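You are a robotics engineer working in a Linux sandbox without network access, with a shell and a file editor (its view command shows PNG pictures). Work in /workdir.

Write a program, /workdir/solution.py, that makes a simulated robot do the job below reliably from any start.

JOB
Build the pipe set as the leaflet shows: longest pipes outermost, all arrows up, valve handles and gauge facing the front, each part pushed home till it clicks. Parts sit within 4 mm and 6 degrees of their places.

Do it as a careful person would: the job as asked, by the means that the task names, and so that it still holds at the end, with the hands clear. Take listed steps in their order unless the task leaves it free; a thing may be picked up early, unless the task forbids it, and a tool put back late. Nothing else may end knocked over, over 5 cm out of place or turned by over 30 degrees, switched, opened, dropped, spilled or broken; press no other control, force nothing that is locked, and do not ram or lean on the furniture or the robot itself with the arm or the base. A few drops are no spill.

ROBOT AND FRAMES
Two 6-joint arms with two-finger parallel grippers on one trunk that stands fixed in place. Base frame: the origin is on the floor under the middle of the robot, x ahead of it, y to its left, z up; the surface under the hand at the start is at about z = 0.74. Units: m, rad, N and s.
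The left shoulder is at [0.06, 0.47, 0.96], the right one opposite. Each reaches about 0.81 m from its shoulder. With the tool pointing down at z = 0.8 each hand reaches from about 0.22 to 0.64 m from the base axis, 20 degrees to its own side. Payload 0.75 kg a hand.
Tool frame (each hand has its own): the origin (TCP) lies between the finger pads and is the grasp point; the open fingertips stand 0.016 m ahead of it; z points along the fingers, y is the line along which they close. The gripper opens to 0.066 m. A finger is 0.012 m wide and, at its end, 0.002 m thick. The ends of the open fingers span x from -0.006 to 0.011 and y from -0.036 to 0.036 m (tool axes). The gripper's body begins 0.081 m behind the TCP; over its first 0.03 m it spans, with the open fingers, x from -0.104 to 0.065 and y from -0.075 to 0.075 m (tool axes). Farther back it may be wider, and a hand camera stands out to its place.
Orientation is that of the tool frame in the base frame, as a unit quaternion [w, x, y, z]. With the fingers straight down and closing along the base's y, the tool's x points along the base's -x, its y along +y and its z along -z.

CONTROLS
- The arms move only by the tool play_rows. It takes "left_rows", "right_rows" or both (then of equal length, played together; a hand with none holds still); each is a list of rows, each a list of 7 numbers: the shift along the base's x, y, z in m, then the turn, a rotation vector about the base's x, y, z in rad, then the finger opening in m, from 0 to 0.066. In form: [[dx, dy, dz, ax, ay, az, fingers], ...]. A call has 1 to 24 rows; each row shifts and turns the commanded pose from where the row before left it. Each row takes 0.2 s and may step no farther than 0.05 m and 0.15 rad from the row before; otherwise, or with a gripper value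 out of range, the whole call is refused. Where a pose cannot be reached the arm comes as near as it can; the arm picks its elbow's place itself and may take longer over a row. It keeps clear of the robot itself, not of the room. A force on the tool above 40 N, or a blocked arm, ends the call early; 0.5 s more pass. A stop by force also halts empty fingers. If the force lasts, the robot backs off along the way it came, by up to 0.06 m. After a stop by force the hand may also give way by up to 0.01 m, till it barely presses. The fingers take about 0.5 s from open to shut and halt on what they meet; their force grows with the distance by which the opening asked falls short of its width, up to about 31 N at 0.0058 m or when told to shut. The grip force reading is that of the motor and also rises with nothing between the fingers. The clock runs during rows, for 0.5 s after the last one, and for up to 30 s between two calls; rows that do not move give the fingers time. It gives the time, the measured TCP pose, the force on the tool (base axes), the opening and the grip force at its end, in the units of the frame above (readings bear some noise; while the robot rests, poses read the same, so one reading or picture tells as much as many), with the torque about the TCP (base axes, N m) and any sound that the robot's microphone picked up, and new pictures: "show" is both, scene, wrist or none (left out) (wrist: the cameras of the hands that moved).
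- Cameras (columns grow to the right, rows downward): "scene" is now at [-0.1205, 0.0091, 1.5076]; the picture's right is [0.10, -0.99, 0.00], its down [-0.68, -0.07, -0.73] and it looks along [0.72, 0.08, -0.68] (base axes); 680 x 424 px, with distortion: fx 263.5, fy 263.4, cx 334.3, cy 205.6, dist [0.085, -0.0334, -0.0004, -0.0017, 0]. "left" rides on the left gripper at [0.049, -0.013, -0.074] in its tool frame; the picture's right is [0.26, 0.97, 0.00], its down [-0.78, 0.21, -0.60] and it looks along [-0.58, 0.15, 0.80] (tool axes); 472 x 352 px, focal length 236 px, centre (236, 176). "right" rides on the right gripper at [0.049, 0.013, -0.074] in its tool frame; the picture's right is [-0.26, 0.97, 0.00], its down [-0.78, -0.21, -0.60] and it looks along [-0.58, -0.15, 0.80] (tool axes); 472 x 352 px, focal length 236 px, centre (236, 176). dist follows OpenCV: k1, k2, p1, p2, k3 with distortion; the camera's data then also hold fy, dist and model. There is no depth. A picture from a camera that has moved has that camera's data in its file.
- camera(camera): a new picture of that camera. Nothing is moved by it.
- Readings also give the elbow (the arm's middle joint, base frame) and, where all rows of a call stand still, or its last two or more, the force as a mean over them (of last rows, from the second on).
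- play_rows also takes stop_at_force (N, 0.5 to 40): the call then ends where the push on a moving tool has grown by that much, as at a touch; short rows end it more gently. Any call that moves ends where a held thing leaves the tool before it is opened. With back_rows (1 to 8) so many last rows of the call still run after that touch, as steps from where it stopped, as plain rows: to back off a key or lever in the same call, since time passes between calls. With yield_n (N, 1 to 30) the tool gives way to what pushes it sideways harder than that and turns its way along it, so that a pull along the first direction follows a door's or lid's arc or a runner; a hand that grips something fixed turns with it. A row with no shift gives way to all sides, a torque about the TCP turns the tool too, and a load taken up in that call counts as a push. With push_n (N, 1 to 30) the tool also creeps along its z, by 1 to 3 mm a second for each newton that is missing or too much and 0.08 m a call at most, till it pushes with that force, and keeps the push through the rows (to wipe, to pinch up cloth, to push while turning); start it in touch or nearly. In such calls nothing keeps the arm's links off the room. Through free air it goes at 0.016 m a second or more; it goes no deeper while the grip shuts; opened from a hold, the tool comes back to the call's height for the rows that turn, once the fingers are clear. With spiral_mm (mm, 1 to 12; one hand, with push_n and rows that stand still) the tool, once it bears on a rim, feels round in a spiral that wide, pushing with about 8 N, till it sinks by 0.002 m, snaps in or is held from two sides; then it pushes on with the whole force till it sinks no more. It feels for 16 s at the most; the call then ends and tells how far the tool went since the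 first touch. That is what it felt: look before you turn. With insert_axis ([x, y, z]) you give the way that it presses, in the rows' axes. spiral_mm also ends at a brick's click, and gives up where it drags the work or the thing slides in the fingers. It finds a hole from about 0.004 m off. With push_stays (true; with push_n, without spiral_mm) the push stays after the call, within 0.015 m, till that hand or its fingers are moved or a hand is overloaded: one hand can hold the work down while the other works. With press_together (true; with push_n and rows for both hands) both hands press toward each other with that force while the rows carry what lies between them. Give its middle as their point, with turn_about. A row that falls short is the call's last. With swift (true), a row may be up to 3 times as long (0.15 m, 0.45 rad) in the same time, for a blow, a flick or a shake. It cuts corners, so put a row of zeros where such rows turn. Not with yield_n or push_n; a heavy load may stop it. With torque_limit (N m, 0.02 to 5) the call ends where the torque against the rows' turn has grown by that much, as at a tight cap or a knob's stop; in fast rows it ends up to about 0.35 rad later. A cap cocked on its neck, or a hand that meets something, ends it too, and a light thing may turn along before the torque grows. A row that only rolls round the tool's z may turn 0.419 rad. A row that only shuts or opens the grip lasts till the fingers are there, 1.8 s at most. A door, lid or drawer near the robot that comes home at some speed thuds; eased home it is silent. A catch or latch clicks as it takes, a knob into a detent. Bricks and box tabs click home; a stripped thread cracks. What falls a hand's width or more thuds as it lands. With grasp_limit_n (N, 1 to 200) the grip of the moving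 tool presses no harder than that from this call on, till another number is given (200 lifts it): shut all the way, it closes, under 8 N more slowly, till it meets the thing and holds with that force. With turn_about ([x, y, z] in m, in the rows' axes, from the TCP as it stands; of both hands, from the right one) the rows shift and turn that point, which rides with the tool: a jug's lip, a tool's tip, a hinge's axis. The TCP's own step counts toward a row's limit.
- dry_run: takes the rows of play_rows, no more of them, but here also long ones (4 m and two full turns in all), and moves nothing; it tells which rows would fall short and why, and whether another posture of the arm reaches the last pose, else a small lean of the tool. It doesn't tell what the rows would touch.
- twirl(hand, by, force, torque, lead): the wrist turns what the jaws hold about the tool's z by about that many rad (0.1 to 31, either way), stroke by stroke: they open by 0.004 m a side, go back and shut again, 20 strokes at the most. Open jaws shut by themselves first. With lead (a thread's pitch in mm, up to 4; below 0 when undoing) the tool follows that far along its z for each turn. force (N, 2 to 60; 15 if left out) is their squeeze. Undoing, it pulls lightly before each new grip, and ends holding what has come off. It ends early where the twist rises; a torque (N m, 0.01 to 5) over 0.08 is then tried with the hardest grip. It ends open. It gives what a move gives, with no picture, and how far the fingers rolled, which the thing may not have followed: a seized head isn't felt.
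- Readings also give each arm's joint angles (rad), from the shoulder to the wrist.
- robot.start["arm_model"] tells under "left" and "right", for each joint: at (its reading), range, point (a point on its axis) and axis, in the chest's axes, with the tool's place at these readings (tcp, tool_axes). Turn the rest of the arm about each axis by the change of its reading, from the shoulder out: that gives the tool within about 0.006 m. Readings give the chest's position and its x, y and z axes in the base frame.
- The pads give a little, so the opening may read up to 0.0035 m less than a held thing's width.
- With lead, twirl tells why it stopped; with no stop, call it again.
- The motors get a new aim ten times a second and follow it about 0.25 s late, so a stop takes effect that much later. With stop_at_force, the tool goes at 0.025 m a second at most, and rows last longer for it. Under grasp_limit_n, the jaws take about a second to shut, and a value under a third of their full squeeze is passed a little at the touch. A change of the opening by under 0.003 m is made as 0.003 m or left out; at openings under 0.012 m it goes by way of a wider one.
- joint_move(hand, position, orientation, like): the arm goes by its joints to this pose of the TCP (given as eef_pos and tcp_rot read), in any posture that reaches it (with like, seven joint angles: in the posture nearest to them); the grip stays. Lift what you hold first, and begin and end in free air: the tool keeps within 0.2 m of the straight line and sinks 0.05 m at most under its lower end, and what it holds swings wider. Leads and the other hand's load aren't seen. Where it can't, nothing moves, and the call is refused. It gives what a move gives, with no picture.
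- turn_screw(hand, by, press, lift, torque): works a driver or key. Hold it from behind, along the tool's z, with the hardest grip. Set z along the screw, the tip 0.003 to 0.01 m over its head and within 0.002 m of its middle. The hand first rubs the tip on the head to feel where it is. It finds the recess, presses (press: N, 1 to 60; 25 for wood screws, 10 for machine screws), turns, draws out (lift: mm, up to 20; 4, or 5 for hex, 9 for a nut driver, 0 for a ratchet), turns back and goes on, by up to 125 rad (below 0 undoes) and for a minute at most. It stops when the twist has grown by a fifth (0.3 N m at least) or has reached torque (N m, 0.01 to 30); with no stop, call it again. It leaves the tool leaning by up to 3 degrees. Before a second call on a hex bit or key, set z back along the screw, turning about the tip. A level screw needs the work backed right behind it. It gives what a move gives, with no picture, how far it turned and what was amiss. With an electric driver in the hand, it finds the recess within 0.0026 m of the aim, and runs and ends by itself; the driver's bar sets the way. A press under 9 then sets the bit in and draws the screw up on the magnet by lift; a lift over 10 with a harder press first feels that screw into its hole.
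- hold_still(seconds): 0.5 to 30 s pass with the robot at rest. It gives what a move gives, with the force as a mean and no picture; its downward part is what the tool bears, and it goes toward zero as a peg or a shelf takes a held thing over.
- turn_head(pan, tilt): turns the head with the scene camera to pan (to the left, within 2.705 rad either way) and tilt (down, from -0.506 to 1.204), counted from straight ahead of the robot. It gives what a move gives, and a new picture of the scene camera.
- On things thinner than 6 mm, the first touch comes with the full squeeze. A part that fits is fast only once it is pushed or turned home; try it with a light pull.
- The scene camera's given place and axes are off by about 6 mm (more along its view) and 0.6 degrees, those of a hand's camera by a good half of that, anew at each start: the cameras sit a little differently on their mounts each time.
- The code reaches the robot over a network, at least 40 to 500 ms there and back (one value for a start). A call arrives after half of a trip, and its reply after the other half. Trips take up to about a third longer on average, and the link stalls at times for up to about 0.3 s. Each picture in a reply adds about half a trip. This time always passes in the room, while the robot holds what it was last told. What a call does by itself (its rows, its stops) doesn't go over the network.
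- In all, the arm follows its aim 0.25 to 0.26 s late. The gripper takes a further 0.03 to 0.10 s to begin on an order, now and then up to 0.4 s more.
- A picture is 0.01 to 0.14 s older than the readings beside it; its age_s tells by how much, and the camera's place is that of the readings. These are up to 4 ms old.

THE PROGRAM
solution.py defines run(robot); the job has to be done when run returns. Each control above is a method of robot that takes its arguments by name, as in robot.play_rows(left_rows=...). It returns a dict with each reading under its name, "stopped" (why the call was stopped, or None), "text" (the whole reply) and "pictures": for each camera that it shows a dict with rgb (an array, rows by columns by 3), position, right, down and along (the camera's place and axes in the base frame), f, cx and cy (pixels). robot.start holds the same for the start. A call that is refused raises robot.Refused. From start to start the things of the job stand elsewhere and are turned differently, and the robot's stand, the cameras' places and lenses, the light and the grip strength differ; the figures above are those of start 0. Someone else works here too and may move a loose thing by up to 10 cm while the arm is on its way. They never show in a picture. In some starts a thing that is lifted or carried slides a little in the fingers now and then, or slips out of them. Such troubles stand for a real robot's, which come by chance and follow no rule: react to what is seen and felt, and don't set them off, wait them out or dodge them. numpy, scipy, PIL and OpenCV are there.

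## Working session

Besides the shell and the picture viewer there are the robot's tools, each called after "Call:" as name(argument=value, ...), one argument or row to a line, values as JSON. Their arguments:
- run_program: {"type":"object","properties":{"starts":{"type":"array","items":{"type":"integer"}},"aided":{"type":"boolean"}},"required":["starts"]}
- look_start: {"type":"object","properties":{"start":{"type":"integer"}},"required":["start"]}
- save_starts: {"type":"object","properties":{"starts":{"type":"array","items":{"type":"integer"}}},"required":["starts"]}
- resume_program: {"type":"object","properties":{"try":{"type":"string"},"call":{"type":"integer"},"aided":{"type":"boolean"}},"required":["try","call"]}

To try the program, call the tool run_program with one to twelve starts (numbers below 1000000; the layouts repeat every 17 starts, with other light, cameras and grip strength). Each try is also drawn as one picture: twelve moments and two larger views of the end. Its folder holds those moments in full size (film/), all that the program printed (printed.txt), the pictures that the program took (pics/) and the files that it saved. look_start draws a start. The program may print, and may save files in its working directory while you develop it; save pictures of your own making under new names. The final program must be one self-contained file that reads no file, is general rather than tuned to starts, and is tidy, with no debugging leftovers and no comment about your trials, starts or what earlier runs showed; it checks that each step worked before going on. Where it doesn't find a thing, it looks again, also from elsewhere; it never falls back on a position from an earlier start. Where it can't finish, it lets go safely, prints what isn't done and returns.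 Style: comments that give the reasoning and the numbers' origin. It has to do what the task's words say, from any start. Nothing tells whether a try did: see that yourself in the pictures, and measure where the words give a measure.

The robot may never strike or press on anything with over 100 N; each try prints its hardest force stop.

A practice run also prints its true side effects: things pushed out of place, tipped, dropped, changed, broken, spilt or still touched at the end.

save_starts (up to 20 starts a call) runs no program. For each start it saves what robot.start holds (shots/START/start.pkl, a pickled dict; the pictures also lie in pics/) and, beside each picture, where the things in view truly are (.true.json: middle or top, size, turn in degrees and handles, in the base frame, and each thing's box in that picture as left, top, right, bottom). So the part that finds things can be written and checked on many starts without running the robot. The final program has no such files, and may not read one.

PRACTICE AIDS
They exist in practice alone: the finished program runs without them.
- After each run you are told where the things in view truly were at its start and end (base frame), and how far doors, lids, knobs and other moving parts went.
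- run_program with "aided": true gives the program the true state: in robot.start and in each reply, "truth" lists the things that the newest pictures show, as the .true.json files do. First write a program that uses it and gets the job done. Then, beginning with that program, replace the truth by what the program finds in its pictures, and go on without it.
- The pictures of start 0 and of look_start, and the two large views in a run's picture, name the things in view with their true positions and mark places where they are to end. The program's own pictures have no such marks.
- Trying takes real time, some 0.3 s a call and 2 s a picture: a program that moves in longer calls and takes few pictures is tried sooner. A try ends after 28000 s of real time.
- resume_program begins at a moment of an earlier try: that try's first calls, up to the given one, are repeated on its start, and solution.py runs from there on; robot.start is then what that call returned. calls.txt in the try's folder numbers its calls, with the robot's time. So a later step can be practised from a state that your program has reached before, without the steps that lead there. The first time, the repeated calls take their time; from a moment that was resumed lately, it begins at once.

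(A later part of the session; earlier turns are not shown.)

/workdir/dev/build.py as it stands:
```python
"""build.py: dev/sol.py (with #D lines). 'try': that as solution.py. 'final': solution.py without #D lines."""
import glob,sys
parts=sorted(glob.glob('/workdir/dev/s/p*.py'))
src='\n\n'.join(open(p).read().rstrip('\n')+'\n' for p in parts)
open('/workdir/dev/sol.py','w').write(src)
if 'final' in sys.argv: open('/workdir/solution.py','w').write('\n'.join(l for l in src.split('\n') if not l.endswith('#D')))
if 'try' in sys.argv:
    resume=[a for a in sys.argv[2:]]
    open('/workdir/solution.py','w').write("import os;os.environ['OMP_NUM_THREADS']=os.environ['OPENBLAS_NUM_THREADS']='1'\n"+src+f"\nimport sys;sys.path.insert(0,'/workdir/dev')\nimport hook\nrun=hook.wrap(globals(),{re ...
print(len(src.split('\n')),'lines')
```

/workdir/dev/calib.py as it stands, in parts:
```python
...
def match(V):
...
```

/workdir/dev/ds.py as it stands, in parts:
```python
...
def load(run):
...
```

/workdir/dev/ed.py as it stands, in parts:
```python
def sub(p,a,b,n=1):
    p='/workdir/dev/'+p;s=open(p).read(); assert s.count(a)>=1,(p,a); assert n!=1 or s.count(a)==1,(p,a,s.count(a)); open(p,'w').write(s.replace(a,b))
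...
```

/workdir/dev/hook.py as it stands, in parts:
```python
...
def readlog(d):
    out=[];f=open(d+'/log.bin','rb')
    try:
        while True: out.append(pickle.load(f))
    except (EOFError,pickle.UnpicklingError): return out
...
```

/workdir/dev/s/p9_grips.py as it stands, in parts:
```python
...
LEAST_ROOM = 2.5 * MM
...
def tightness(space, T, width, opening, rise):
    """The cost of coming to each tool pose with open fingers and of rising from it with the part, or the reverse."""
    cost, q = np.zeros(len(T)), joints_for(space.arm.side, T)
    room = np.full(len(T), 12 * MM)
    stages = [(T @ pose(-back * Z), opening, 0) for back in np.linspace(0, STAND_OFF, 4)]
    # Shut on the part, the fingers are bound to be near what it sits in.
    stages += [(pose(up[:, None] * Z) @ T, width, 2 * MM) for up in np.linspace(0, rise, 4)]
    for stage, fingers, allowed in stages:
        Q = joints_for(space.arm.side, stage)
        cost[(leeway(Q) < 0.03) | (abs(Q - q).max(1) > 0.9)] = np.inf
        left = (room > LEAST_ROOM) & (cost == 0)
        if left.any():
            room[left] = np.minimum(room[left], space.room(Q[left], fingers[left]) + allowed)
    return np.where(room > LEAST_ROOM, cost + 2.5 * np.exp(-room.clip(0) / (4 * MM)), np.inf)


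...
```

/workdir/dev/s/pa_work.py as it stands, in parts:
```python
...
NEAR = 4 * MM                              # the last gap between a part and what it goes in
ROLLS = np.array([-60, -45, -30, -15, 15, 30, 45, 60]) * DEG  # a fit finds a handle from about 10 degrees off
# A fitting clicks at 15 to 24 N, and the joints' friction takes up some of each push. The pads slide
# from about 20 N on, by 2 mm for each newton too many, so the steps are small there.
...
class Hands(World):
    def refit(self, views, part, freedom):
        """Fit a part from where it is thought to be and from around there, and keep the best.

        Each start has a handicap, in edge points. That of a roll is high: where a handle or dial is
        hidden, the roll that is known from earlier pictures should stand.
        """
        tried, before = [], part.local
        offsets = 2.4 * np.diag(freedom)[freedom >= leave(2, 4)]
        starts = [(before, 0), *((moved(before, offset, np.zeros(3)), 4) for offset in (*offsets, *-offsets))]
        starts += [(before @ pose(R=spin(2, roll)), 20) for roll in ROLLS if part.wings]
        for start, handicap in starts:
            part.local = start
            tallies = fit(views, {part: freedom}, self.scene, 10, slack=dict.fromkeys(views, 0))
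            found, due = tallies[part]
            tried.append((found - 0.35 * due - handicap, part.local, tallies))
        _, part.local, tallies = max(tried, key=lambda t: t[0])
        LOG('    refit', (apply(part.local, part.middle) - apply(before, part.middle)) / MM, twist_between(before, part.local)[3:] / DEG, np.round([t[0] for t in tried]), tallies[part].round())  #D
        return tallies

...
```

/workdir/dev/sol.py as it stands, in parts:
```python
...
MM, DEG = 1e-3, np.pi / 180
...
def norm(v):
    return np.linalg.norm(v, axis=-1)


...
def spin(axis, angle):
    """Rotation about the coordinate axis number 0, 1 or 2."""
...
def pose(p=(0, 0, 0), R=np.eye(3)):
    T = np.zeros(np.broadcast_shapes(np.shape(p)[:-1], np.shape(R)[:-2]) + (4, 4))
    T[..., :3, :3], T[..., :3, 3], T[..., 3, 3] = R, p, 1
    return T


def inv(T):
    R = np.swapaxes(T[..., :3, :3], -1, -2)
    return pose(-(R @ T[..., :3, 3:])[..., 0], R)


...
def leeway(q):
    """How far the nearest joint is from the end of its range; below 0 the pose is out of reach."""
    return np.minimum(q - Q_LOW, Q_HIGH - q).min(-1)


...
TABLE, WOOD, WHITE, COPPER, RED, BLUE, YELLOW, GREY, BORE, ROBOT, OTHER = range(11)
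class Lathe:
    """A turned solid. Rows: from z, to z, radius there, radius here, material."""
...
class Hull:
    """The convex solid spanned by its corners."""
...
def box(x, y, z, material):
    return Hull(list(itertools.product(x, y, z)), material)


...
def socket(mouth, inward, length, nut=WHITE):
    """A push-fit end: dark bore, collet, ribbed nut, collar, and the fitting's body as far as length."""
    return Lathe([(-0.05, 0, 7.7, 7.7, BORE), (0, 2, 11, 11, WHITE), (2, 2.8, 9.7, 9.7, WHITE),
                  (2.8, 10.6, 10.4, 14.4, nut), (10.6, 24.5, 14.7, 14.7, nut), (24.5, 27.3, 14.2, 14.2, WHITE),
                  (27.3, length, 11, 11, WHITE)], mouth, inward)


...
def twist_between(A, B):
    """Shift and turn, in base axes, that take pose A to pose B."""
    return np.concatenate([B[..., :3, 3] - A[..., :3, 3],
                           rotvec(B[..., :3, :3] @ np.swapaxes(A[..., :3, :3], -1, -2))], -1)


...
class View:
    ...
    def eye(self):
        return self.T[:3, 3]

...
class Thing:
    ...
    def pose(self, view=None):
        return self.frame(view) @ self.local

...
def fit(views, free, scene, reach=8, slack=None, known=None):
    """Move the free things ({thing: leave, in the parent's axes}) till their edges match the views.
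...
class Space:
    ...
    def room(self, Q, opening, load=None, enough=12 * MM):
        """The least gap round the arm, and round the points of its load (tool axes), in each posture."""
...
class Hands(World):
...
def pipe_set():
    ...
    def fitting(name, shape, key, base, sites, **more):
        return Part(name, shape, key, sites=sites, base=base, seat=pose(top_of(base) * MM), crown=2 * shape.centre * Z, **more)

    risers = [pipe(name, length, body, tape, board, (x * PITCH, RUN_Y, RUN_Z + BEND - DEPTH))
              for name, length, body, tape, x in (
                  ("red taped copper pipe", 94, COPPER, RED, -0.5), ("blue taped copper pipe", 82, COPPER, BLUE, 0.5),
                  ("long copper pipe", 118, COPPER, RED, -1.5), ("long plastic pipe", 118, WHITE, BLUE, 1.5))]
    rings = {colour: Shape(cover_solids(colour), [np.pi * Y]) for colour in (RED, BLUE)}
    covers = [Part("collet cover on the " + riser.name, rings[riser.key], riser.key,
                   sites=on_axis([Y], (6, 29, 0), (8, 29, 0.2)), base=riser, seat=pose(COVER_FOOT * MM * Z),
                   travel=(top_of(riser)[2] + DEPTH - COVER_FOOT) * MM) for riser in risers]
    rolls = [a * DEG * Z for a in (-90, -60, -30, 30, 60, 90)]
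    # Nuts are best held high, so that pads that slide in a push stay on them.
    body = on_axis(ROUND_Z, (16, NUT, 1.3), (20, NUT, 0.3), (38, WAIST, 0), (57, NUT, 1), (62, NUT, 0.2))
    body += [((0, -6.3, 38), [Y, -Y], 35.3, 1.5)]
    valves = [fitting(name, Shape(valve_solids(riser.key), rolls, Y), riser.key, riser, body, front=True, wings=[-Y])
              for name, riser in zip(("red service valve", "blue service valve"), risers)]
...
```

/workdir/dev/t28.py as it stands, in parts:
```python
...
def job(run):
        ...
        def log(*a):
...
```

```bash
cd /workdir/dev; grep -n "LIMITS\|def leeway" -A3 s/p1_maths.py | head -40; cat > t46.py <<'E'
from rp import *
np.set_printoptions(precision=3,suppress=True,linewidth=200)
L=hook.readlog('/workdir/runs/'+sys.argv[1])
for n in range(int(sys.argv[2]),int(sys.argv[3])):
    x=L[n];r=x[3]
    if not isinstance(r,dict): print(n,x[1],r);continue
    side=sys.argv[4]
    rows=x[2].get(side+'_rows')
    print(n,x[1],len(rows or []),np.sum(rows,0)[:6] if rows else '',np.delete(r[side+'_joint angles'],2),np.array(r[side+'_eef_pos']),r[side+'_ft_force'],r['stopped'],re.findall(r'[^\n]*short[^\n]*',r['text']))
E
python3 t46.py 023_start63 603 618 right; python3 - <<'E'
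import pickle
s=pickle.load(open('/workdir/shots/0/start.pkl','rb'))
print([j['range'] for j in s['arm_model']['right']['joints']] if 'joints' in s['arm_model']['right'] else s['arm_model']['right'])
E
```

```text
160:def leeway(q):
161-    """How far the nearest joint is from the end of its range; below 0 the pose is out of reach."""
162-    return np.minimum(q - Q_LOW, Q_HIGH - q).min(-1)
163-
603 play_rows 1 [0. 0. 0. 0. 0. 0.] [ 1.007  0.565  1.494  0.197  1.25  -2.213] [ 0.267 -0.075  0.847] [0.9, 0.8, -5.6] None []
604 play_rows 22 [ 0.241 -0.028  0.14   0.039 -0.029 -1.61 ] [ 0.627  0.887  0.401  0.183  1.717 -0.86 ] [ 0.512 -0.098  0.993] [-13.8, -10.5, -4.6] None []
605 play_rows 0  [ 0.627  0.887  0.4    0.183  1.719 -0.86 ] [ 0.512 -0.098  0.993] [-10.1, -8.2, -4.4] None []
606 play_rows 1 [0. 0. 0. 0. 0. 0.] [ 0.627  0.888  0.4    0.183  1.719 -0.86 ] [ 0.512 -0.098  0.993] [-10.2, -7.5, -4.4] None []
607 play_rows 6 [ 0.001 -0.004  0.003  0.021 -0.019  0.002] [ 0.625  0.836  0.529  0.187  1.635 -0.885] [ 0.511 -0.098  0.984] [10.1, 8.7, 0.5] None []
608 play_rows 1 [0. 0. 0. 0. 0. 0.] [ 0.625  0.836  0.529  0.187  1.635 -0.885] [ 0.511 -0.098  0.984] [10.0, 7.8, -0.4] None []
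609 play_rows 8 [-0.002  0.003  0.007 -0.02   0.     0.012] [ 0.632  0.88   0.424  0.175  1.709 -0.867] [ 0.511 -0.098  0.989] [17.9, 12.3, 2.6] None []
610 play_rows 1 [0. 0. 0. 0. 0. 0.] [ 0.632  0.878  0.431  0.175  1.705 -0.869] [ 0.511 -0.098  0.989] [18.4, 12.3, 2.1] None []
611 play_rows 7 [ 0.003 -0.004  0.002  0.004 -0.004 -0.003] [ 0.628  0.883  0.407  0.176  1.716 -0.876] [ 0.512 -0.099  0.993] [17.3, 12.5, 1.6] None []
612 play_rows 1 [0. 0. 0. 0. 0. 0.] [ 0.627  0.883  0.407  0.176  1.716 -0.876] [ 0.513 -0.099  0.993] [15.7, 13.1, 1.5] None []
613 play_rows 6 [-0.    -0.     0.001  0.003 -0.001  0.002] [ 0.627  0.895  0.386  0.18   1.726 -0.878] [ 0.513 -0.098  0.992] [16.9, 12.6, 1.6] None []
614 play_rows 1 [0. 0. 0. 0. 0. 0.] [ 0.627  0.895  0.386  0.18   1.726 -0.878] [ 0.513 -0.098  0.992] [16.0, 11.7, 2.4] None []
615 play_rows 6 [-0.003  0.004 -0.013  0.002 -0.005  0.005] [ 0.628  0.822  0.555  0.176  1.613 -0.895] [ 0.512 -0.098  0.984] [6.0, 3.0, 0.0] None []
616 play_rows 24 [ 0.001  0.004  0.005  0.001  0.002 -0.008] [ 0.632  0.871  0.456  0.176  1.67  -0.878] [ 0.513 -0.095  0.986] [14.3, 8.8, 1.3] None []
617 play_rows 5 [ 0.002 -0.008 -0.005 -0.001 -0.002 -0.001] [ 0.63   0.829  0.545  0.175  1.618 -0.894] [ 0.512 -0.097  0.984] [19.1, 13.9, 4.9] None []
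{'at': [0.70389, 0.11292, 0.0, 1.50814, 0.00105, 1.54165, 0.69586], 'range': [[-3.05433, 3.05433], [-1.81514, 1.22173], [0.0, 0.0], [0.03491, 3.10669], [-3.05433, 3.05433], [-1.8326, 2.19911], [-3.05433, 3.05433]], 'point': [[0.06, -0.47, -0.0481], [0.06, -0.47, 0.0], [0.06, -0.47, 0.0], [0.1309, -0.4098, 0.2914], [0.2831, -0.2805, 0.2813], [0.3593, -0.2159, 0.2763], [0.3575, -0.2173, 0.1716]], 'axis': [[0.0, 0.0, 1.0], [-0.6472, 0.7623, 0.0], [0.0, 0.0, 0.0], [-0.6472, 0.7623, 0.0], [0.7613, 0.6464, -0.0502], [-0.6472, 0.7623, 0.001], [-0.0167, -0.0129, -0.9998]], 'slides': [False, False, False, False, False, False, False], 'tcp': [0.356, -0.2185, 0.0766], 'tool_axes': [[-0.9998, -0.0071, 0.016], [-0.0073, 0.9999, -0.0127], [-0.0159, -0.0129, -0.9998]]}
```

```bash
cd /workdir/dev; sed -n 100,167p s/p1_maths.py; cat > t47.py <<'E'
import re,glob,numpy as np
rows=[]
for f in sorted(glob.glob('/workdir/runs/02[03]_start*/log.txt')+glob.glob('/workdir/runs/019_start*/log.txt')):
    for l in open(f):
        m=re.match(r'\s*(\d+)\s+\d+s ([A-Z ]+) (pick|seat|take_over|set_down) (\w+) ([\d.]+) pitch (-?\d+).* q \[(.*)\]',l)
        if m:
            q=np.array(m[7].split(),float)
            if q[2]<0.95: rows.append((m[3],q[2],f.split('/')[3][-2:],m[1],m[2].strip()[-22:],m[4],m[5],m[6],q[4]))
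for r in sorted(rows): print(*r)
E
python3 t47.py
```

```text
def thinned(points, gap):
    """Indices that keep one point in each cube of that size."""
    return np.unique(np.floor(points / gap).astype(int) @ [1, 1 << 20, 1 << 40], return_index=True)[1]


# ----------------------------------------------------------------------------------------------
# Kinematics. The lengths and ranges are those of robot.start["arm_model"]. Joints: waist,
# shoulder, elbow, forearm roll, wrist pitch, hand roll.
# ----------------------------------------------------------------------------------------------

SHOULDER = {"left": np.array([0.06, 0.47, 0.96]), "right": np.array([0.06, -0.47, 0.96])}
UPPER_ARM, FOREARM, HAND = np.array([0.06, 0, 0.3]), 0.3, 0.1997
FLANGE_TO_TOOL = spin(1, np.pi / 2)
# Rows are Cartesian, and the arm tracks them badly with a straight wrist or elbow. So the wrist
# pitch stays on its positive side and the elbow a little bent.
Q_LOW = np.array([-1.7, -1.5, 0.42, -2.9, 0.30, -2.9])
Q_HIGH = np.array([1.7, 1.23, 2.95, 2.9, 2.10, 2.9])


def chain(side, q):
    """A point on each joint's axis, the axes, and the tool pose."""
    q = np.moveaxis(np.asarray(q), -1, 0)
    R, frames = np.eye(3), []
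    for axis, angle in zip((2, 1, 1, 0, 1, 0), (q[0], q[1], q[2] - np.pi / 2, q[3], q[4], q[5])):
        R = R @ spin(axis, angle)
        frames.append((R, R[..., axis]))
    elbow = SHOULDER[side] + frames[1][0] @ UPPER_ARM
    wrist = elbow + FOREARM * frames[3][1]
    shoulder = np.broadcast_to(SHOULDER[side], elbow.shape)
    return (np.stack([shoulder, shoulder, elbow, wrist, wrist, wrist], -2),
            np.stack([axis for _, axis in frames], -2),
            pose(wrist + HAND * R[..., 0], R @ FLANGE_TO_TOOL))


def tool_pose(side, q):
    return chain(side, q)[2]


def jacobian(side, q, point=None):
    """How a point of the tool (the TCP if none is given) shifts and turns with each joint."""
    origins, axes, T = chain(side, q)
    lever = (T[:3, 3] if point is None else point) - origins
    return np.hstack([np.cross(axes, lever), axes]).T


def joints_for(side, T):
    """Inverse kinematics, elbow up. Beyond reach the elbow comes out straight, so out of range."""
    R = T[..., :3, :3] @ FLANGE_TO_TOOL.T
    w = T[..., :3, 3] - HAND * R[..., 0] - SHOULDER[side]
    a, b, d = norm(UPPER_ARM), FOREARM, norm(w)
    waist = np.arctan2(w[..., 1], w[..., 0])
    lean = np.arccos(w[..., 2] / d) - np.arccos(np.clip((a * a + d * d - b * b) / (2 * a * d), -1, 1))
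    shoulder = lean - np.arctan2(UPPER_ARM[0], UPPER_ARM[2])
    elbow = lean + np.arccos(np.clip((d * d - a * a - b * b) / (2 * a * b), -1, 1)) - shoulder
    M = np.swapaxes(spin(2, waist) @ spin(1, shoulder + elbow - np.pi / 2), -1, -2) @ R
    return np.stack([waist, shoulder, elbow, np.arctan2(M[..., 1, 0], -M[..., 2, 0]),
                     np.arccos(np.clip(M[..., 0, 0], -1, 1)), np.arctan2(M[..., 0, 1], M[..., 0, 2])], -1)


def leeway(q):
    """How far the nearest joint is from the end of its range; below 0 the pose is out of reach."""
    return np.minimum(q - Q_LOW, Q_HIGH - q).min(-1)


def tool_axes(azimuth, pitch):
    """Fingers leaning from straight down by pitch towards the azimuth, closing level, camera below."""
    return spin(2, azimuth) @ spin(1, np.pi - np.asarray(pitch))
pick 0.7 62 154  RED TAPED COPPER PIPE left 4.82 -15 1.1
pick 0.8 20 226  RED TAPED COPPER PIPE left 3.72 30 0.7
pick 0.8 26 917 TEST LINK right 7.36 15 1.2
pick 0.8 34 417 GAUGE right 1.25 15 1.4
pick 0.8 37 204  RED TAPED COPPER PIPE left 5.02 -30 0.7
pick 0.8 53 224 N THE LONG COPPER PIPE left 10.76 30 0.9
pick 0.8 54 200  RED TAPED COPPER PIPE left 3.79 30 0.7
pick 0.8 62 514 GAUGE right 1.38 15 1.5
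pick 0.9 20 30 ONG PLASTIC PIPE ASIDE left 3.96 45 0.7
pick 0.9 27 144  RED TAPED COPPER PIPE right 3.55 45 0.6
pick 0.9 28 257  THE LONG PLASTIC PIPE right 3.29 45 0.4
pick 0.9 37 31 ONG PLASTIC PIPE ASIDE left 4.15 45 0.7
pick 0.9 59 255 N THE LONG COPPER PIPE left 10.65 30 0.7
pick 0.9 62 269  THE LONG PLASTIC PIPE right 3.61 45 0.4
seat 0.5 28 381 CHECK VALVE right 2.24 -75 0.6
seat 0.6 29 134 LONG PLASTIC PIPE left 2.35 44 0.7
seat 0.6 30 551 RED TAPED PLASTIC PIPE left 2.18 64 0.6
seat 0.6 37 557 CHECK VALVE right 2.69 60 0.5
seat 0.6 56 353 CHECK VALVE right 1.05 60 0.7
seat 0.6 58 378 CHECK VALVE right 2.77 75 0.4
seat 0.6 59 426 CHECK VALVE right 1.14 59 0.7
seat 0.7 19 343 RED SERVICE VALVE right 1.98 45 1.1
seat 0.7 19 410 CHECK VALVE right 2.23 59 0.5
seat 0.7 20 160 LONG PLASTIC PIPE left 2.2 46 0.6
seat 0.7 20 181 LONG PLASTIC PIPE left 2.44 45 0.6
seat 0.7 20 625 LUE TAPED PLASTIC PIPE left 0.75 29 1.1
seat 0.7 20 707 TEST LINK left 1.18 -1 1.2
seat 0.7 24 442 BLUE SERVICE VALVE right 1.92 45 1.2
seat 0.7 24 743 BLANKING PLUG right 2.08 -93 0.5
seat 0.7 25 191 LONG PLASTIC PIPE left 2.26 50 0.6
seat 0.7 25 199 LONG PLASTIC PIPE left 2.64 50 0.6
seat 0.7 26 230 BLUE TAPED COPPER PIPE left 1.22 28 0.9
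seat 0.7 30 564 RED TAPED PLASTIC PIPE left 2.46 62 0.5
seat 0.7 30 601 LUE TAPED PLASTIC PIPE left 2.22 63 0.5
seat 0.7 33 177  RED TAPED COPPER PIPE left 1.33 45 0.7
seat 0.7 37 150 LONG PLASTIC PIPE left 2.28 50 0.6
seat 0.7 40 419 CHECK VALVE right 0.38 46 0.7
seat 0.7 49 158 LONG PLASTIC PIPE left 2.21 49 0.7
seat 0.7 53 141 LONG PLASTIC PIPE left 0.75 32 0.9
seat 0.7 53 312 RED SERVICE VALVE right 1.93 45 1.1
seat 0.7 53 383 CHECK VALVE right 1.66 -60 0.5
seat 0.7 54 421 CHECK VALVE right 1.66 -60 0.5
seat 0.7 55 364 RED SERVICE VALVE left 2.73 45 0.8
seat 0.7 55 397 BLUE SERVICE VALVE right 3.62 45 0.8
seat 0.7 55 599 BLANKING PLUG left 2.45 -92 0.5
seat 0.7 57 125 LONG PLASTIC PIPE left 1.85 -60 0.5
seat 0.7 57 338 CHECK VALVE right 0.44 46 0.7
seat 0.7 58 136 LONG PLASTIC PIPE left 2.84 78 0.4
seat 0.7 60 363 RED SERVICE VALVE left 0.89 16 1.3
seat 0.7 60 416 BLUE SERVICE VALVE right 0.9 15 1.3
seat 0.7 63 452 GAUGE right 0.62 15 1.5
seat 0.7 63 521 GAUGE right 0.71 14 1.5
seat 0.7 63 558 GAUGE right 0.73 15 1.5
seat 0.7 63 603 GAUGE right 1.36 15 1.5
seat 0.8 23 136 LONG PLASTIC PIPE left 1.73 -60 0.5
seat 0.8 24 291 BLUE TAPED COPPER PIPE left 1.16 45 0.8
seat 0.8 24 695 LUE TAPED PLASTIC PIPE left 1.8 43 0.8
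seat 0.8 25 354 RED SERVICE VALVE right 0.43 30 1.0
seat 0.8 25 449 CHECK VALVE right 0.85 60 0.6
seat 0.8 26 140 LONG PLASTIC PIPE left 2.62 63 0.5
seat 0.8 26 147 LONG PLASTIC PIPE left 2.82 63 0.5
seat 0.8 26 790 GAUGE left 1.4 -60 0.7
seat 0.8 26 953 TEST LINK left 1.88 45 1.2
seat 0.8 27 123 LONG PLASTIC PIPE left 2.33 65 0.5
seat 0.8 27 276 RED SERVICE VALVE right 0.62 43 1.0
seat 0.8 27 310 RED SERVICE VALVE left 0.39 30 1.4
seat 0.8 27 462 LUE TAPED PLASTIC PIPE left 1.81 44 1.0
seat 0.8 28 132 LONG PLASTIC PIPE left 2.15 49 0.5
seat 0.8 28 298 RED SERVICE VALVE right 1.83 45 0.7
seat 0.8 28 493 LUE TAPED PLASTIC PIPE left 1.83 33 1.0
seat 0.8 29 568 GAUGE right 0.52 18 1.4
seat 0.8 29 635 LUE TAPED PLASTIC PIPE left 0.64 32 1.0
seat 0.8 30 110 BLUE TAPED COPPER PIPE left 2.76 63 0.4
seat 0.8 30 190 LONG PLASTIC PIPE left 2.6 64 0.5
seat 0.8 30 420 RED SERVICE VALVE right 0.48 15 1.3
seat 0.8 30 628 BLANKING PLUG left 1.85 -91 0.5
seat 0.8 31 408 CHECK VALVE right 0.47 46 0.6
seat 0.8 31 509 LUE TAPED PLASTIC PIPE left 1.8 51 0.9
seat 0.8 31 610 TEST LINK left 0.47 29 1.1
seat 0.8 31 74 BLUE TAPED COPPER PIPE left 0.48 34 0.8
seat 0.8 32 142 LONG PLASTIC PIPE left 2.06 47 0.5
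seat 0.8 33 312 RED SERVICE VALVE right 0.37 31 1.0
seat 0.8 33 360 BLUE SERVICE VALVE left 0.43 30 1.1
seat 0.8 33 39 RED TAPED COPPER PIPE left 2.09 47 0.5
seat 0.8 33 503 RED TAPED PLASTIC PIPE left 2.37 49 0.6
seat 0.8 34 133 LONG PLASTIC PIPE left 2.13 51 0.5
seat 0.8 34 192 BLUE TAPED COPPER PIPE left 1.23 29 0.9
seat 0.8 34 425 GAUGE right 0.57 15 1.5
seat 0.8 35 467 CHECK VALVE right 1.3 -60 0.6
seat 0.8 35 569 LUE TAPED PLASTIC PIPE left 0.82 -15 1.4
seat 0.8 38 174  RED TAPED COPPER PIPE right 1.16 29 1.0
seat 0.8 38 337 RED SERVICE VALVE left 1.86 45 0.8
seat 0.8 38 39 RED TAPED COPPER PIPE left 2.08 47 0.6
seat 0.8 38 530 RED TAPED PLASTIC PIPE left 1.08 50 0.8
seat 0.8 38 551 RED TAPED PLASTIC PIPE left 1.62 51 0.8
seat 0.8 38 597 RED TAPED PLASTIC PIPE right 0.5 31 1.0
seat 0.8 38 663 BLANKING PLUG left 1.95 -91 0.4
seat 0.8 39 189  RED TAPED COPPER PIPE right 1.07 29 0.8
seat 0.8 39 438 CHECK VALVE right 2.11 61 0.6
seat 0.8 39 471 GAUGE right 1.86 29 1.4
seat 0.8 39 73 BLUE TAPED COPPER PIPE left 2.1 47 0.5
seat 0.8 40 132 LONG PLASTIC PIPE left 1.81 -59 0.5
seat 0.8 40 534 LUE TAPED PLASTIC PIPE left 1.78 49 1.0
seat 0.8 54 154 LONG PLASTIC PIPE left 2.09 49 0.5
seat 0.8 55 513 RED TAPED PLASTIC PIPE left 1.78 48 0.7
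seat 0.8 56 168  RED TAPED COPPER PIPE right 1.2 29 0.9
seat 0.8 56 317 BLUE SERVICE VALVE right 0.45 31 1.2
seat 0.8 56 445 LUE TAPED PLASTIC PIPE left 1.95 64 0.7
seat 0.8 56 68 BLUE TAPED COPPER PIPE left 2.16 48 0.5
seat 0.8 57 280 RED SERVICE VALVE right 2.75 61 1.2
seat 0.8 58 203 BLUE TAPED COPPER PIPE left 1.13 47 0.7
seat 0.8 60 153 LONG PLASTIC PIPE left 2.41 62 0.5
seat 0.8 60 229 BLUE TAPED COPPER PIPE left 1.06 30 0.9
seat 0.8 61 338 RED SERVICE VALVE right 0.55 45 1.0
seat 0.8 62 135 LONG PLASTIC PIPE left 2.14 48 0.5
seat 0.8 62 314 RED SERVICE VALVE right 1.92 44 0.8
seat 0.8 62 383 BLUE SERVICE VALVE left 0.76 30 1.0
seat 0.8 62 415 CHECK VALVE right 2.49 89 0.5
seat 0.8 62 522 GAUGE right 0.65 14 1.5
seat 0.8 63 133 LONG PLASTIC PIPE left 2.16 48 0.5
seat 0.8 63 305 RED SERVICE VALVE left 0.48 15 1.3
seat 0.8 63 714 LUE TAPED PLASTIC PIPE left 0.38 33 1.0
seat 0.8 64 190 LONG PLASTIC PIPE left 2.9 77 0.4
seat 0.9 19 249 BLUE TAPED COPPER PIPE right 1.01 27 1.2
seat 0.9 19 375 BLUE SERVICE VALVE right 0.48 15 1.2
seat 0.9 20 560 GAUGE right 0.44 16 1.4
seat 0.9 23 185  RED TAPED COPPER PIPE right 1.27 27 0.8
seat 0.9 24 261  RED TAPED COPPER PIPE left 1.23 28 1.0
seat 0.9 25 394 BLUE SERVICE VALVE right 0.49 31 1.3
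seat 0.9 25 429 CHECK VALVE right 0.75 66 0.6
seat 0.9 25 611 LUE TAPED PLASTIC PIPE left 0.47 33 0.9
seat 0.9 26 81 BLUE TAPED COPPER PIPE left 1.89 35 0.7
seat 0.9 26 859 LUE TAPED PLASTIC PIPE left 1.74 49 0.8
seat 0.9 29 451 BLUE SERVICE VALVE right 1.84 29 0.9
seat 0.9 30 491 CHECK VALVE right 0.37 46 0.8
seat 0.9 32 242 BLUE TAPED COPPER PIPE left 1.44 27 0.9
seat 0.9 33 535 LUE TAPED PLASTIC PIPE left 1.77 34 0.9
seat 0.9 34 345 BLUE SERVICE VALVE right 0.34 30 0.9
seat 0.9 37 664 LUE TAPED PLASTIC PIPE left 0.27 33 0.9
seat 0.9 37 689 LUE TAPED PLASTIC PIPE left 0.96 33 0.9
seat 0.9 38 630 LUE TAPED PLASTIC PIPE left 0.76 32 1.0
seat 0.9 39 397 BLUE SERVICE VALVE left 1.65 -60 0.6
seat 0.9 39 507 RED TAPED PLASTIC PIPE left 0.4 32 1.0
seat 0.9 39 535 LUE TAPED PLASTIC PIPE left 2.23 62 0.6
seat 0.9 49 226 BLUE TAPED COPPER PIPE left 0.96 29 0.9
seat 0.9 53 353 BLUE SERVICE VALVE right 0.64 15 1.2
seat 0.9 54 388 BLUE SERVICE VALVE right 2.4 46 1.2
seat 0.9 54 516 LUE TAPED PLASTIC PIPE left 0.38 33 0.9
seat 0.9 55 252 BLUE TAPED COPPER PIPE left 1.01 27 1.0
seat 0.9 55 41 RED TAPED COPPER PIPE left 1.94 47 0.6
seat 0.9 55 545 LUE TAPED PLASTIC PIPE left 0.47 30 1.0
seat 0.9 56 392 GAUGE right 1.84 30 1.4
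seat 0.9 57 440 LUE TAPED PLASTIC PIPE left 1.06 -46 0.9
seat 0.9 58 413 GAUGE right 1.84 30 1.3
seat 0.9 58 471 LUE TAPED PLASTIC PIPE left 1.91 49 0.7
seat 0.9 58 72 BLUE TAPED COPPER PIPE left 1.56 48 0.6
seat 0.9 59 166 LONG PLASTIC PIPE left 2.07 49 0.5
seat 0.9 59 602 TEST LINK left 0.47 14 1.3
seat 0.9 60 501 GAUGE left 1.92 -60 0.5
seat 0.9 60 86 BLUE TAPED COPPER PIPE left 0.42 33 0.7
seat 0.9 61 172 LONG PLASTIC PIPE left 2.7 63 0.4
seat 0.9 61 374 BLUE SERVICE VALVE right 0.65 16 1.2
seat 0.9 61 511 LUE TAPED PLASTIC PIPE left 1.76 49 1.0
seat 0.9 62 586 LUE TAPED PLASTIC PIPE left 1.79 34 0.9
take_over 0.9 26 341 RED SERVICE VALVE left 4.61 -30 1.0
```

```bash
cd /workdir/dev; cat > /tmp/e1.py <<'E'
from ed import sub, cut
sub('s/p9_grips.py','''    return np.where(room > LEAST_ROOM, cost + 2.5 * np.exp(-room.clip(0) / (4 * MM)), np.inf)
''','''    cost += 3 * np.exp(-leeway(Q).clip(0) / 0.07)  # a part is lined up at the top, where the arm is stretched most
    return np.where(room > LEAST_ROOM, cost + 2.5 * np.exp(-room.clip(0) / (4 * MM)), np.inf)
''')
E
PYTHONPATH=. python3 /tmp/e1.py; python3 build.py; (for m in b d; do M=$m ONLY='gauge|service' python3 t45.py '023_*,020_*,019_*' 2>&1 | tail -4; done > /tmp/o2.txt &); PIC=61:470,58:416,57:385,54:470 python3 - <<'E'
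import re,glob
for s in (53,54,57,58,59,61):
    cur=None
    for l in open(f'/workdir/runs/023_start{s}/log.txt'):
        if 'GAUGE seat' in l: cur=l.split()[0];out=[l.strip()[:75]]
        elif cur and ' miss' in l: out.append(l.split()[0])
        elif cur and ' check' in l: print(s,*out);cur=None
E
```

```text
2495 lines
```

```bash
cd /workdir/dev; for s in 53 54 57 58 59 61; do echo $s $(awk '/GAUGE +seat/{f=1} f&&/ (miss|check)/{print $1} f&&/ check/{f=0}' ../runs/023_start$s/log.txt) $(grep -E "GAUGE +seat" ../runs/023_start$s/log.txt | cut -c1-90); done
```

```text
53 422 424 435 419 1157s GAUGE seat right 0.41 pitch 15 at [ 0. -0.5 82.8] q [ 0.7 0.5 1.2 0.2 1.3
54 458 460 462 472 455 1150s GAUGE seat right 0.44 pitch 15 at [-0.6 -2.1 69.8] q [ 0.6 0.6 1. 0.2 1.4
57 376 378 380 382 391 373 905s GAUGE seat right 0.42 pitch 14 at [-1.3 -1. 83.8] q [ 0.6 0.5 1.1 0.2 1.4
58 416 418 427 413 1094s GAUGE seat right 1.84 pitch 30 at [ 0.8 -1.5 70.9] q [ 0.5 0.8 0.9 0.5 1.3
59 461 463 471 458 1134s GAUGE seat right 0.41 pitch 15 at [-0.9 -1.2 83.6] q [ 0.6 0.6 1.1 0.2 1.4
61 449 451 453 455 464 446 1140s GAUGE seat right 0.43 pitch 14 at [-1.1 -1.5 68.5] q [ 0.6 0.6 1. 0.2 1.4
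```

```bash
cd /workdir/dev; PIC=54:462,61:455 S=480 C=2 ONLY=gauge python3 t28.py '023_start54,023_start61'
```

```text
023_start54 462 [-1.  -0.  -0.1] tilt est 0.3 true 1 dyaw -2.0
023_start61 455 [-0.6 -0.8 -0.8] tilt est 0.4 true 2 dyaw -2.0
```

View /workdir/v/a.png

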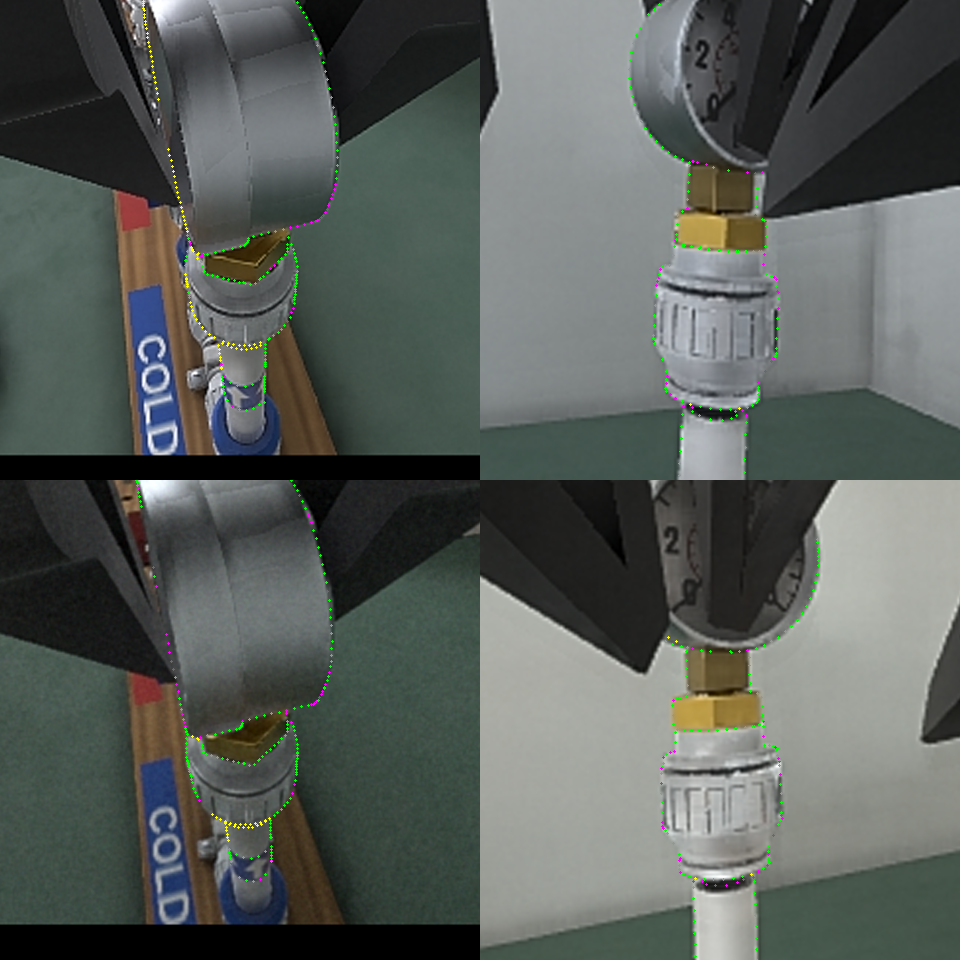

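```bash
sleep 540; cat /tmp/o2.txt
```

```text
b 8 19:-0.5 20:-0.3 24:1.1 25:-1.3 26:-1.1 27:-0.7 28:-0.6 29:-0.3 29:-1.1 29:-0.6 29:0.2 30:-0.2 31:-0.9 33:-0.1 34:-0.1 35:0.8 37:0.1 38:-0.1 39:-0.1 40:0.0 53:-0.4 54:0.3 55:1.3 56:-0.9 57:0.9 58:1.3 59:-0.2 60:-0.2 61:0.1 62:0.3 63:0.8
b 9 19:-0.9 20:-0.2 24:0.9 25:0.7 26:0.7 26:0.2 26:0.7 26:-0.8 27:-0.2 28:0.6 29:-0.2 30:0.0 31:0.4 33:1.7 34:-1.2 35:0.0 37:0.4 37:-0.4 38:4.5 39:0.7 40:-1.7 53:-1.3 54:-0.1 55:0.1 56:0.1 57:-0.6 58:0.2 59:-0.0 60:1.0 61:-1.7 62:-0.3 63:-0.8
b 11 19:-1.7 20:-2.3 24:-0.3 24:-0.5 24:-0.3 25:-1.8 26:-1.1 27:-2.3 28:-1.3 29:-0.5 30:-2.8 31:-0.7 33:-1.0 34:-1.5 35:-0.6 37:-1.0 38:0.8 39:-2.0 40:-1.4 53:-2.1 54:-2.0 55:-0.8 56:-1.4 57:-2.0 58:-2.2 59:-1.9 60:-1.1 61:-2.0 62:-7.5 62:-2.0 63:-1.7 63:-2.2 63:-3.0 63:-1.3 63:-3.8
b rms 1.4814451638692279 >3: 3 n 98
```

```bash
cd /workdir/dev; cat /tmp/o2.txt | tail -n +5 | cut -c1-400; cat > t48.py <<'E'
from t28 import *
def refit(self,views,part,freedom):
    before=part.local;out=[]
    for r in np.arange(-12,25,3):
        part.local=before@pose(R=spin(2,r*DEG))
        tl=fit(views,{part:freedom},self.scene,10,slack=dict.fromkeys(views,0));f,d=tl[part]
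        tw=twist_between(np.eye(4),inv(before)@part.local)
        out.append('%d>%.0f:%.0f'%(r,tw[5]/DEG,f-.35*d))
    print(len(views),' '.join(out));part.local=before
    return old(self,views,part,freedom)
old=sol.Hands.refit;sol.Hands.refit=refit
for run in sys.argv[1].split(','):
  for r in job(run): print(r[1],[round(x[3],1) for x in r[5]])
E
ONLY=gauge python3 t48.py 023_start62; ONLY='blue service' python3 t48.py 020_start38
```

```text
1 -12>-8:55 -9>-7:53 -6>-6:52 -3>-5:53 0>-7:54 3>2:73 6>2:73 9>2:77 12>2:76 15>0:59 18>12:-0 21>14:4 24>22:-8
2 -12>-14:54 -9>-3:90 -6>-1:99 -3>-0:102 0>0:101 3>1:99 6>0:95 9>8:122 12>8:121 15>8:118 18>8:115 21>8:107 24>9:86
1 -12>-1:61 -9>-0:67 -6>0:67 -3>0:67 0>0:68 3>1:73 6>1:69 9>1:68 12>1:69 15>3:48 18>10:27 21>12:30 24>21:22
2 -12>-1:114 -9>-1:124 -6>-1:122 -3>-1:121 0>-0:120 3>0:127 6>0:121 9>0:126 12>1:125 15>1:117 18>4:95 21>14:48 24>17:46
481 [np.float64(-7.6), np.float64(-7.5)]
522 [np.float64(-2.6), np.float64(-2.4), np.float64(-2.1), np.float64(-2.0)]
1 -12>-12:49 -9>-9:52 -6>-6:50 -3>-3:51 0>-0:50 3>3:51 6>6:51 9>9:49 12>12:53 15>15:50 18>18:50 21>21:49 24>24:51
2 -12>-10:62 -9>-5:67 -6>-2:68 -3>0:72 0>2:73 3>4:70 6>5:70 9>7:71 12>8:73 15>9:71 18>10:68 21>11:64 24>22:54
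392 [np.float64(3.8), np.float64(4.5)]
```

```bash
cd /workdir/dev; sleep 100; cat /tmp/o2.txt | tail -n +5 | cut -c1-400; for m in b c; do M=$m ONLY='gauge' python3 t45.py '023_start62' 2>&1 | tail -2; done
```

```text
d 8 19:-0.5 20:-0.3 24:1.1 25:-1.3 26:-1.1 27:-0.7 28:-0.6 29:-0.2 29:-1.1 29:-0.6 29:0.2 30:-0.2 31:-0.9 33:-0.1 34:-0.1 35:0.8 37:0.1 38:-0.1 39:-0.1 40:0.0 53:-0.4 54:0.3 55:1.3 56:-0.9 57:0.9 58:1.3 59:-0.2 60:-0.2 61:0.2 62:0.3 63:0.8
d 9 19:-0.9 20:-0.2 24:0.9 25:0.7 26:0.7 26:0.2 26:0.7 26:-0.8 27:-0.2 28:0.6 29:-0.2 30:0.0 31:0.4 33:1.7 34:-1.1 35:0.0 37:0.4 37:-0.4 38:4.5 39:0.7 40:-1.7 53:-1.2 54:-0.1 55:0.1 56:0.1 57:-0.6 58:0.2 59:-0.0 60:1.0 61:-1.7 62:-0.3 63:-0.8
d 11 19:-1.7 20:-2.3 24:-0.3 24:-0.5 24:-0.3 25:-1.8 26:-1.1 27:-2.2 28:-1.3 29:-0.5 30:-2.8 31:-0.7 33:-1.4 34:-1.5 35:-0.6 37:-1.0 38:0.8 39:-2.0 40:-1.4 53:-2.1 54:-2.0 55:-0.9 56:-1.4 57:-2.0 58:-2.2 59:-1.9 60:-1.1 61:-1.9 62:-0.0 62:-2.0 63:-1.5 63:-2.2 63:-3.0 63:-1.3 63:-3.8
d rms 1.2721502201651436 >3: 2 n 98
b 11 62:-7.5 62:-2.0
b rms 5.501820211871099 >3: 1 n 2
c 11 62:-0.0 62:-2.0
c rms 1.4408311047642524 >3: 0 n 2
```

```bash
cd /workdir/dev; cat > /tmp/e1.py <<'E'
from ed import sub, cut
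sub('s/pa_work.py','''ROLLS = np.array([-60, -45, -30, -15, 15, 30, 45, 60]) * DEG  # a fit finds a handle from about 10 degrees off
''','''ROLLS = np.outer([-1, 1], [8, 16, 30, 45, 60]).ravel()  # degrees; a fit finds a handle from about 10 off, a dial from 5
''')
sub('s/pa_work.py','''        starts += [(before @ pose(R=spin(2, roll)), 20) for roll in ROLLS if part.wings]
''','''        starts += [(before @ pose(R=spin(2, roll * DEG)), min(4 + abs(roll), 20)) for roll in ROLLS if part.wings]
''')
E
PYTHONPATH=. python3 /tmp/e1.py; python3 build.py; cat > t49.py <<'E'
from t28 import *
def make(back,front,rb):
    def gauge_solids():
        corners = 12 * spin(2, np.arange(6) * np.pi / 3)[..., 0]
        case = [(front, front+1.5, 23.6, 24.6, WHITE), (front+1.5, -4, 24.6, 24.6, WHITE), (-4, back-1.3, rb, rb, WHITE),(back-1.3, back, rb, rb-1.5, WHITE)]
        return [socket((0, 0, 0), Z, 34.2), Hull([*(corners + 34.2 * Z), *(corners + 41.2 * Z)], YELLOW),box((-6.1, 6.1), (-6.1, 6.1), (41.2, 54), YELLOW), Lathe(case, (0, 0, 77), Y)]
    return gauge_solids
runs=sorted(os.path.basename(p) for g in '023_*,020_*'.split(',') for p in glob.glob('/workdir/runs/'+g))
for v in eval(sys.argv[1]):
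    sol.gauge_solids=make(*v)
    with mp.Pool(2) as P: res=sum(P.map(job,runs,1),[])
    E=np.array([np.r_[r[5][-1][1],r[5][-1][2:4]] for r in res]);print(v,'lat',E[:,:2].mean(0),np.median(norm(E[:,:2])).round(2),'tilt %.2f'%E[:,3].mean(),'yaw %.2f +- %.2f'%(E[:,4].mean(),E[:,4].std()),E[:,4].round(1),flush=True)
E
ONLY=gauge timeout 570 python3 t49.py '[(11,-13,23.5),(10.4,-13,23.5),(11.6,-13,23.5),(11,-12.4,23.5),(11,-13.6,23.5)]'
```

```text
2495 lines
(11, -13, 23.5) lat [-0.5 -0.3] 1.04 tilt -0.86 yaw -1.59 +- 0.93 [-2.8 -0.7 -1.  -1.5 -0.6 -1.   0.8 -2.  -1.4 -2.1 -2.  -0.8 -1.4 -2.  -2.2 -1.9 -1.1 -2.  -0.1 -2.  -1.7 -2.2 -3.  -1.3 -3.8]
(10.4, -13, 23.5) lat [-0.4 -0.3] 0.98 tilt -0.73 yaw -1.47 +- 1.02 [-2.1 -1.5  0.7 -1.8 -0.9 -0.8  0.8 -2.5 -1.4 -1.4 -1.7 -1.4 -1.6 -1.8 -2.  -1.6 -1.1 -1.   0.3 -1.5 -2.1 -1.8 -2.9 -1.3 -4.2]
(11.6, -13, 23.5) lat [-0.6 -0.3] 0.93 tilt -0.88 yaw -1.84 +- 1.67 [-2.7  0.2  2.  -1.7 -0.5 -0.9 -3.5 -1.3 -0.9 -1.4 -2.  -0.8 -1.7 -2.4 -2.3 -1.5 -1.  -2.1 -7.8 -2.3 -1.1 -1.7 -2.9 -1.7 -3.6]
(11, -12.4, 23.5) lat [-0.6 -0.3] 1.17 tilt -0.78 yaw -1.72 +- 1.15 [-2.7 -1.9  0.4 -2.4 -1.1 -1.   1.1 -2.9 -1.8 -2.1 -1.2 -2.  -1.3 -2.  -2.3 -1.8 -1.3 -1.8  0.6 -1.9 -2.1 -1.9 -3.3 -1.6 -4.5]
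(11, -13.6, 23.5) lat [-0.4 -0.2] 0.93 tilt -0.89 yaw -1.48 +- 1.17 [-2.7  0.4 -0.1 -1.3  0.3 -0.9 -1.3 -0.8 -1.3 -1.4 -2.3 -0.1 -1.2 -1.8 -2.  -1.4 -1.  -1.7 -5.2 -2.  -0.9 -1.1 -3.  -1.4 -3. ]
```

```bash
cd /workdir/dev; grep -h TROUBLE ../runs/023_*/log.txt | cut -c12- | sed 's/collet cover on the/cover/' | sort | uniq -c | sort -rn; for s in 55 63; do grep -B9 "fingers missed" ../runs/023_start$s/log.txt | grep -v support | sed 's/np.float64//g;s/  */ /g' | cut -c1-150; done
```

```text
      2 TROUBLE the right arm cannot reach along that line
      2 TROUBLE the part has slipped out
      2 TROUBLE the gauge caught on the rim
      1 TROUBLE the test link is not where it was
      1 TROUBLE the gauge did not click
      1 TROUBLE the fingers missed the check valve
      1 TROUBLE the fingers missed the blanking plug
      1 TROUBLE the cover red taped copper pipe is not where it was
      1 TROUBLE the blue service valve is not where it was
      1 TROUBLE a row fell short
 562 1279s check [-1. -1.4 1.4 -0.9 0.9 -0. ]
 569 1299s inspect 2 [-0.7 1.1 -3.1] [ -4.9 46.7 166.7]
 569 1299s BLANKING PLUG pick left 5.48 pitch -2 at [-1.6 6.8 42. ] q [ 0. 0.6 1.8 -0.1 0.8 -0.2]
 571 1306s refit [-0.8 -0.5 0.7] [ 0. -0. 0.1] [ 6. -5. 4. 2. 2. 1. 1.] [34. 80.]
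 574 1311s at [ 0.9 0.4 0.4 0. -0.4 0.2] [ 2.9 0.4 -3.6]
 575 1312s width 13.4 20.0 33.4
 575 1312s TROUBLE the fingers missed the blanking plug
 363 1027s check [ 0.2 0.1 0.8 0.5 -0.5 0.2]
 371 1058s way round check valve [14.6 4.2] 
 371 1058s inspect 2 [-0.2 0. 0.5] [ 0.8 -0.5 0. ]
 371 1058s CHECK VALVE pick right 5.31 pitch 30 at [ 0. -0. 41.] q [ 0.7 0.3 2.3 -0.7 0.8 2.4]
 375 1076s refit [ 0.5 -1.2 -1.1] [0.2 0.3 0. ] [94. 90. 95. 91. 90. 98. 95.] [182. 228.]
 377 1080s at [ 0.1 -0.4 1. 0. 0.1 0.3] [0.1 0.9 3.8]
 378 1082s width 27.3 25.2 28.9
 378 1082s TROUBLE the fingers missed the check valve
```

```bash
cd /workdir/dev; python3 build.py try; cat hook.py | head -70; rm -rf ../runs/014_* ../runs/013_* 2>/dev/null; df -h /workdir | tail -1
```

```text
2495 lines
"""Development only: recording, checkpoints and resuming."""
import pickle,time,io,sys,os,traceback,zlib
import numpy as np
MODES=['']
class Rec:
    def __init__(s,robot,n0=0):
        s._r=robot;s.start=robot.start;s.Refused=robot.Refused;s.n=n0;s.t=0;s.truth={};s.f=open('log.bin','wb');s.put('start',{},robot.start)
    def put(s,n,k,r):
        for t in r.get('truth') or []: s.truth.setdefault(t['name'],[]).append((s.n,t))
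        s.t=r.get('time_s',s.t);pickle.dump((s.n,n,k,r),s.f);s.f.flush()
    def __getattr__(s,n):
        f=getattr(s._r,n)
        def g(**k):
            s.n+=1;r=f(**k);s.put(n,k,r);return r
        return g
def readlog(d):
    out=[];f=open(d+'/log.bin','rb')
    try:
        while True: out.append(pickle.load(f))
    except (EOFError,pickle.UnpicklingError): return out
def dump(w,G,name):
    idx=lambda p:None if p is None else 'table' if p is w.table else p.side if p in w.arms else w.things.index(p)
    S=dict(things=[(t.local,idx(t.parent),t.clues) for t in w.things],table=w.table.local,rng=G['RNG'].bit_generator.state,
        w={k:v for k,v in vars(w).items() if k not in('robot','arms','things','table','board','parts','cleared')},cleared=[(idx(a),idx(b)) for a,b in w.cleared],
        arms=[{k:(idx(v) if k=='held' else vars(v) if k=='palette' else v) for k,v in vars(a).items()} for a in w.arms])
    pickle.dump(S,open(name,'wb'))
def restore(w,G,name):
    S=pickle.load(open(name,'rb'))
    obj=lambda i:None if i is None else w.table if i=='table' else w.arms[i=='right'] if isinstance(i,str) else w.things[i]
    for t,(l,p,c) in zip(w.things,S['things']): t.local,t.parent,t.clues=l,obj(p),c
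    w.table.local=S['table'];G['RNG'].bit_generator.state=S['rng'];vars(w).update(S['w']);w.cleared=[(obj(a),obj(b)) for a,b in S.get('cleared',[])]
    for a,d in zip(w.arms,S['arms']):
        for k,v in d.items():
            if k=='palette': vars(a.palette).update(v)
            else: setattr(a,k,obj(v) if k=='held' else v)
def go_on(w):
    if not (getattr(w,'sorted',0) or getattr(w,'ready',0)): w.persist(w.begin);w.persist(w.place_board);w.sort_out()
    for p in w.parts:
        if p.parent is not p.base: w.persist(w.advance,p)
def wrap(G,resume):
    so=G['Fitter'].sort_out
    def sort_out(w): so(w);w.sorted=1
    G['Fitter'].sort_out=sort_out
    run0=G['run'];F=G['Fitter'];np.set_printoptions(precision=1,suppress=True,linewidth=200)
    def run(robot):
        n0=int(resume[1]) if resume else 0
        if resume: robot.start=dict(robot.start,pictures=readlog('/workdir/runs/'+resume[0])[0][3]['pictures'] if 0 else pickle.load(open(f'/workdir/runs/{resume[0]}/first.pkl','rb')))
        pickle.dump(robot.start['pictures'],open('first.pkl','wb'))
        R=Rec(robot,n0);t0=time.time()
        out=open('log.txt','w');np.set_printoptions(legacy='1.25')
        G['LOG']=lambda *a:print(f'{R.n:4d} {R.t:4.0f}s',*[round(x,2) if isinstance(x,float) else x for x in a],flush=True,file=out)
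        G['CHECK']=lambda w:dump(w,G,f'ck{R.n}.pkl')
        if resume: F.build=lambda w:(restore(w,G,f'/workdir/runs/{resume[0]}/ck{n0}.pkl'),go_on(w))
        mode=MODES[int(abs(robot.start['left_eef_pos'][0])*1e4)%len(MODES)];print('MODE',mode) if mode else 0
        if mode=='press':
            push=F.push
            F.push=lambda w,arm,home,point:True if arm.held and arm.held.crown is not None else push(w,arm,home,point)
        if mode=='drop':
            follow=F.follow;rng=np.random.default_rng(int(abs(robot.start['left_eef_pos'][1])*1e4))
            def f(w,paths):
                for arm,path in paths.items():
                    if arm.held and not arm.held.flat and len(path)>14 and arm.way_out is None and rng.uniform()<0.15:
                        follow(w,{arm:path[:max(3,int(len(path)*rng.uniform(0,.8)))]});G['LOG']('FORCED DROP',arm.held.name,arm.held.centre()*1e3);print('FORCED DROP',arm.held.name)
                        w.note(R.play_rows(**{arm.side+'_rows':[[0]*6+[min(.066,arm.width+.012)]]*2+[[0]*7]*3}));w.play({arm:arm.rest(1)})
                follow(w,paths)
            F.follow=f
        try: run0(R)
        finally: print('END calls',R.n,'sim',round(R.t),'cpu',round(time.process_time()),'real',round(time.time()-t0),'MB',__import__('resource').getrusage(0).ru_maxrss//1000)
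    return run
/dev/vda        252G  9.5G   72G  12% /
```

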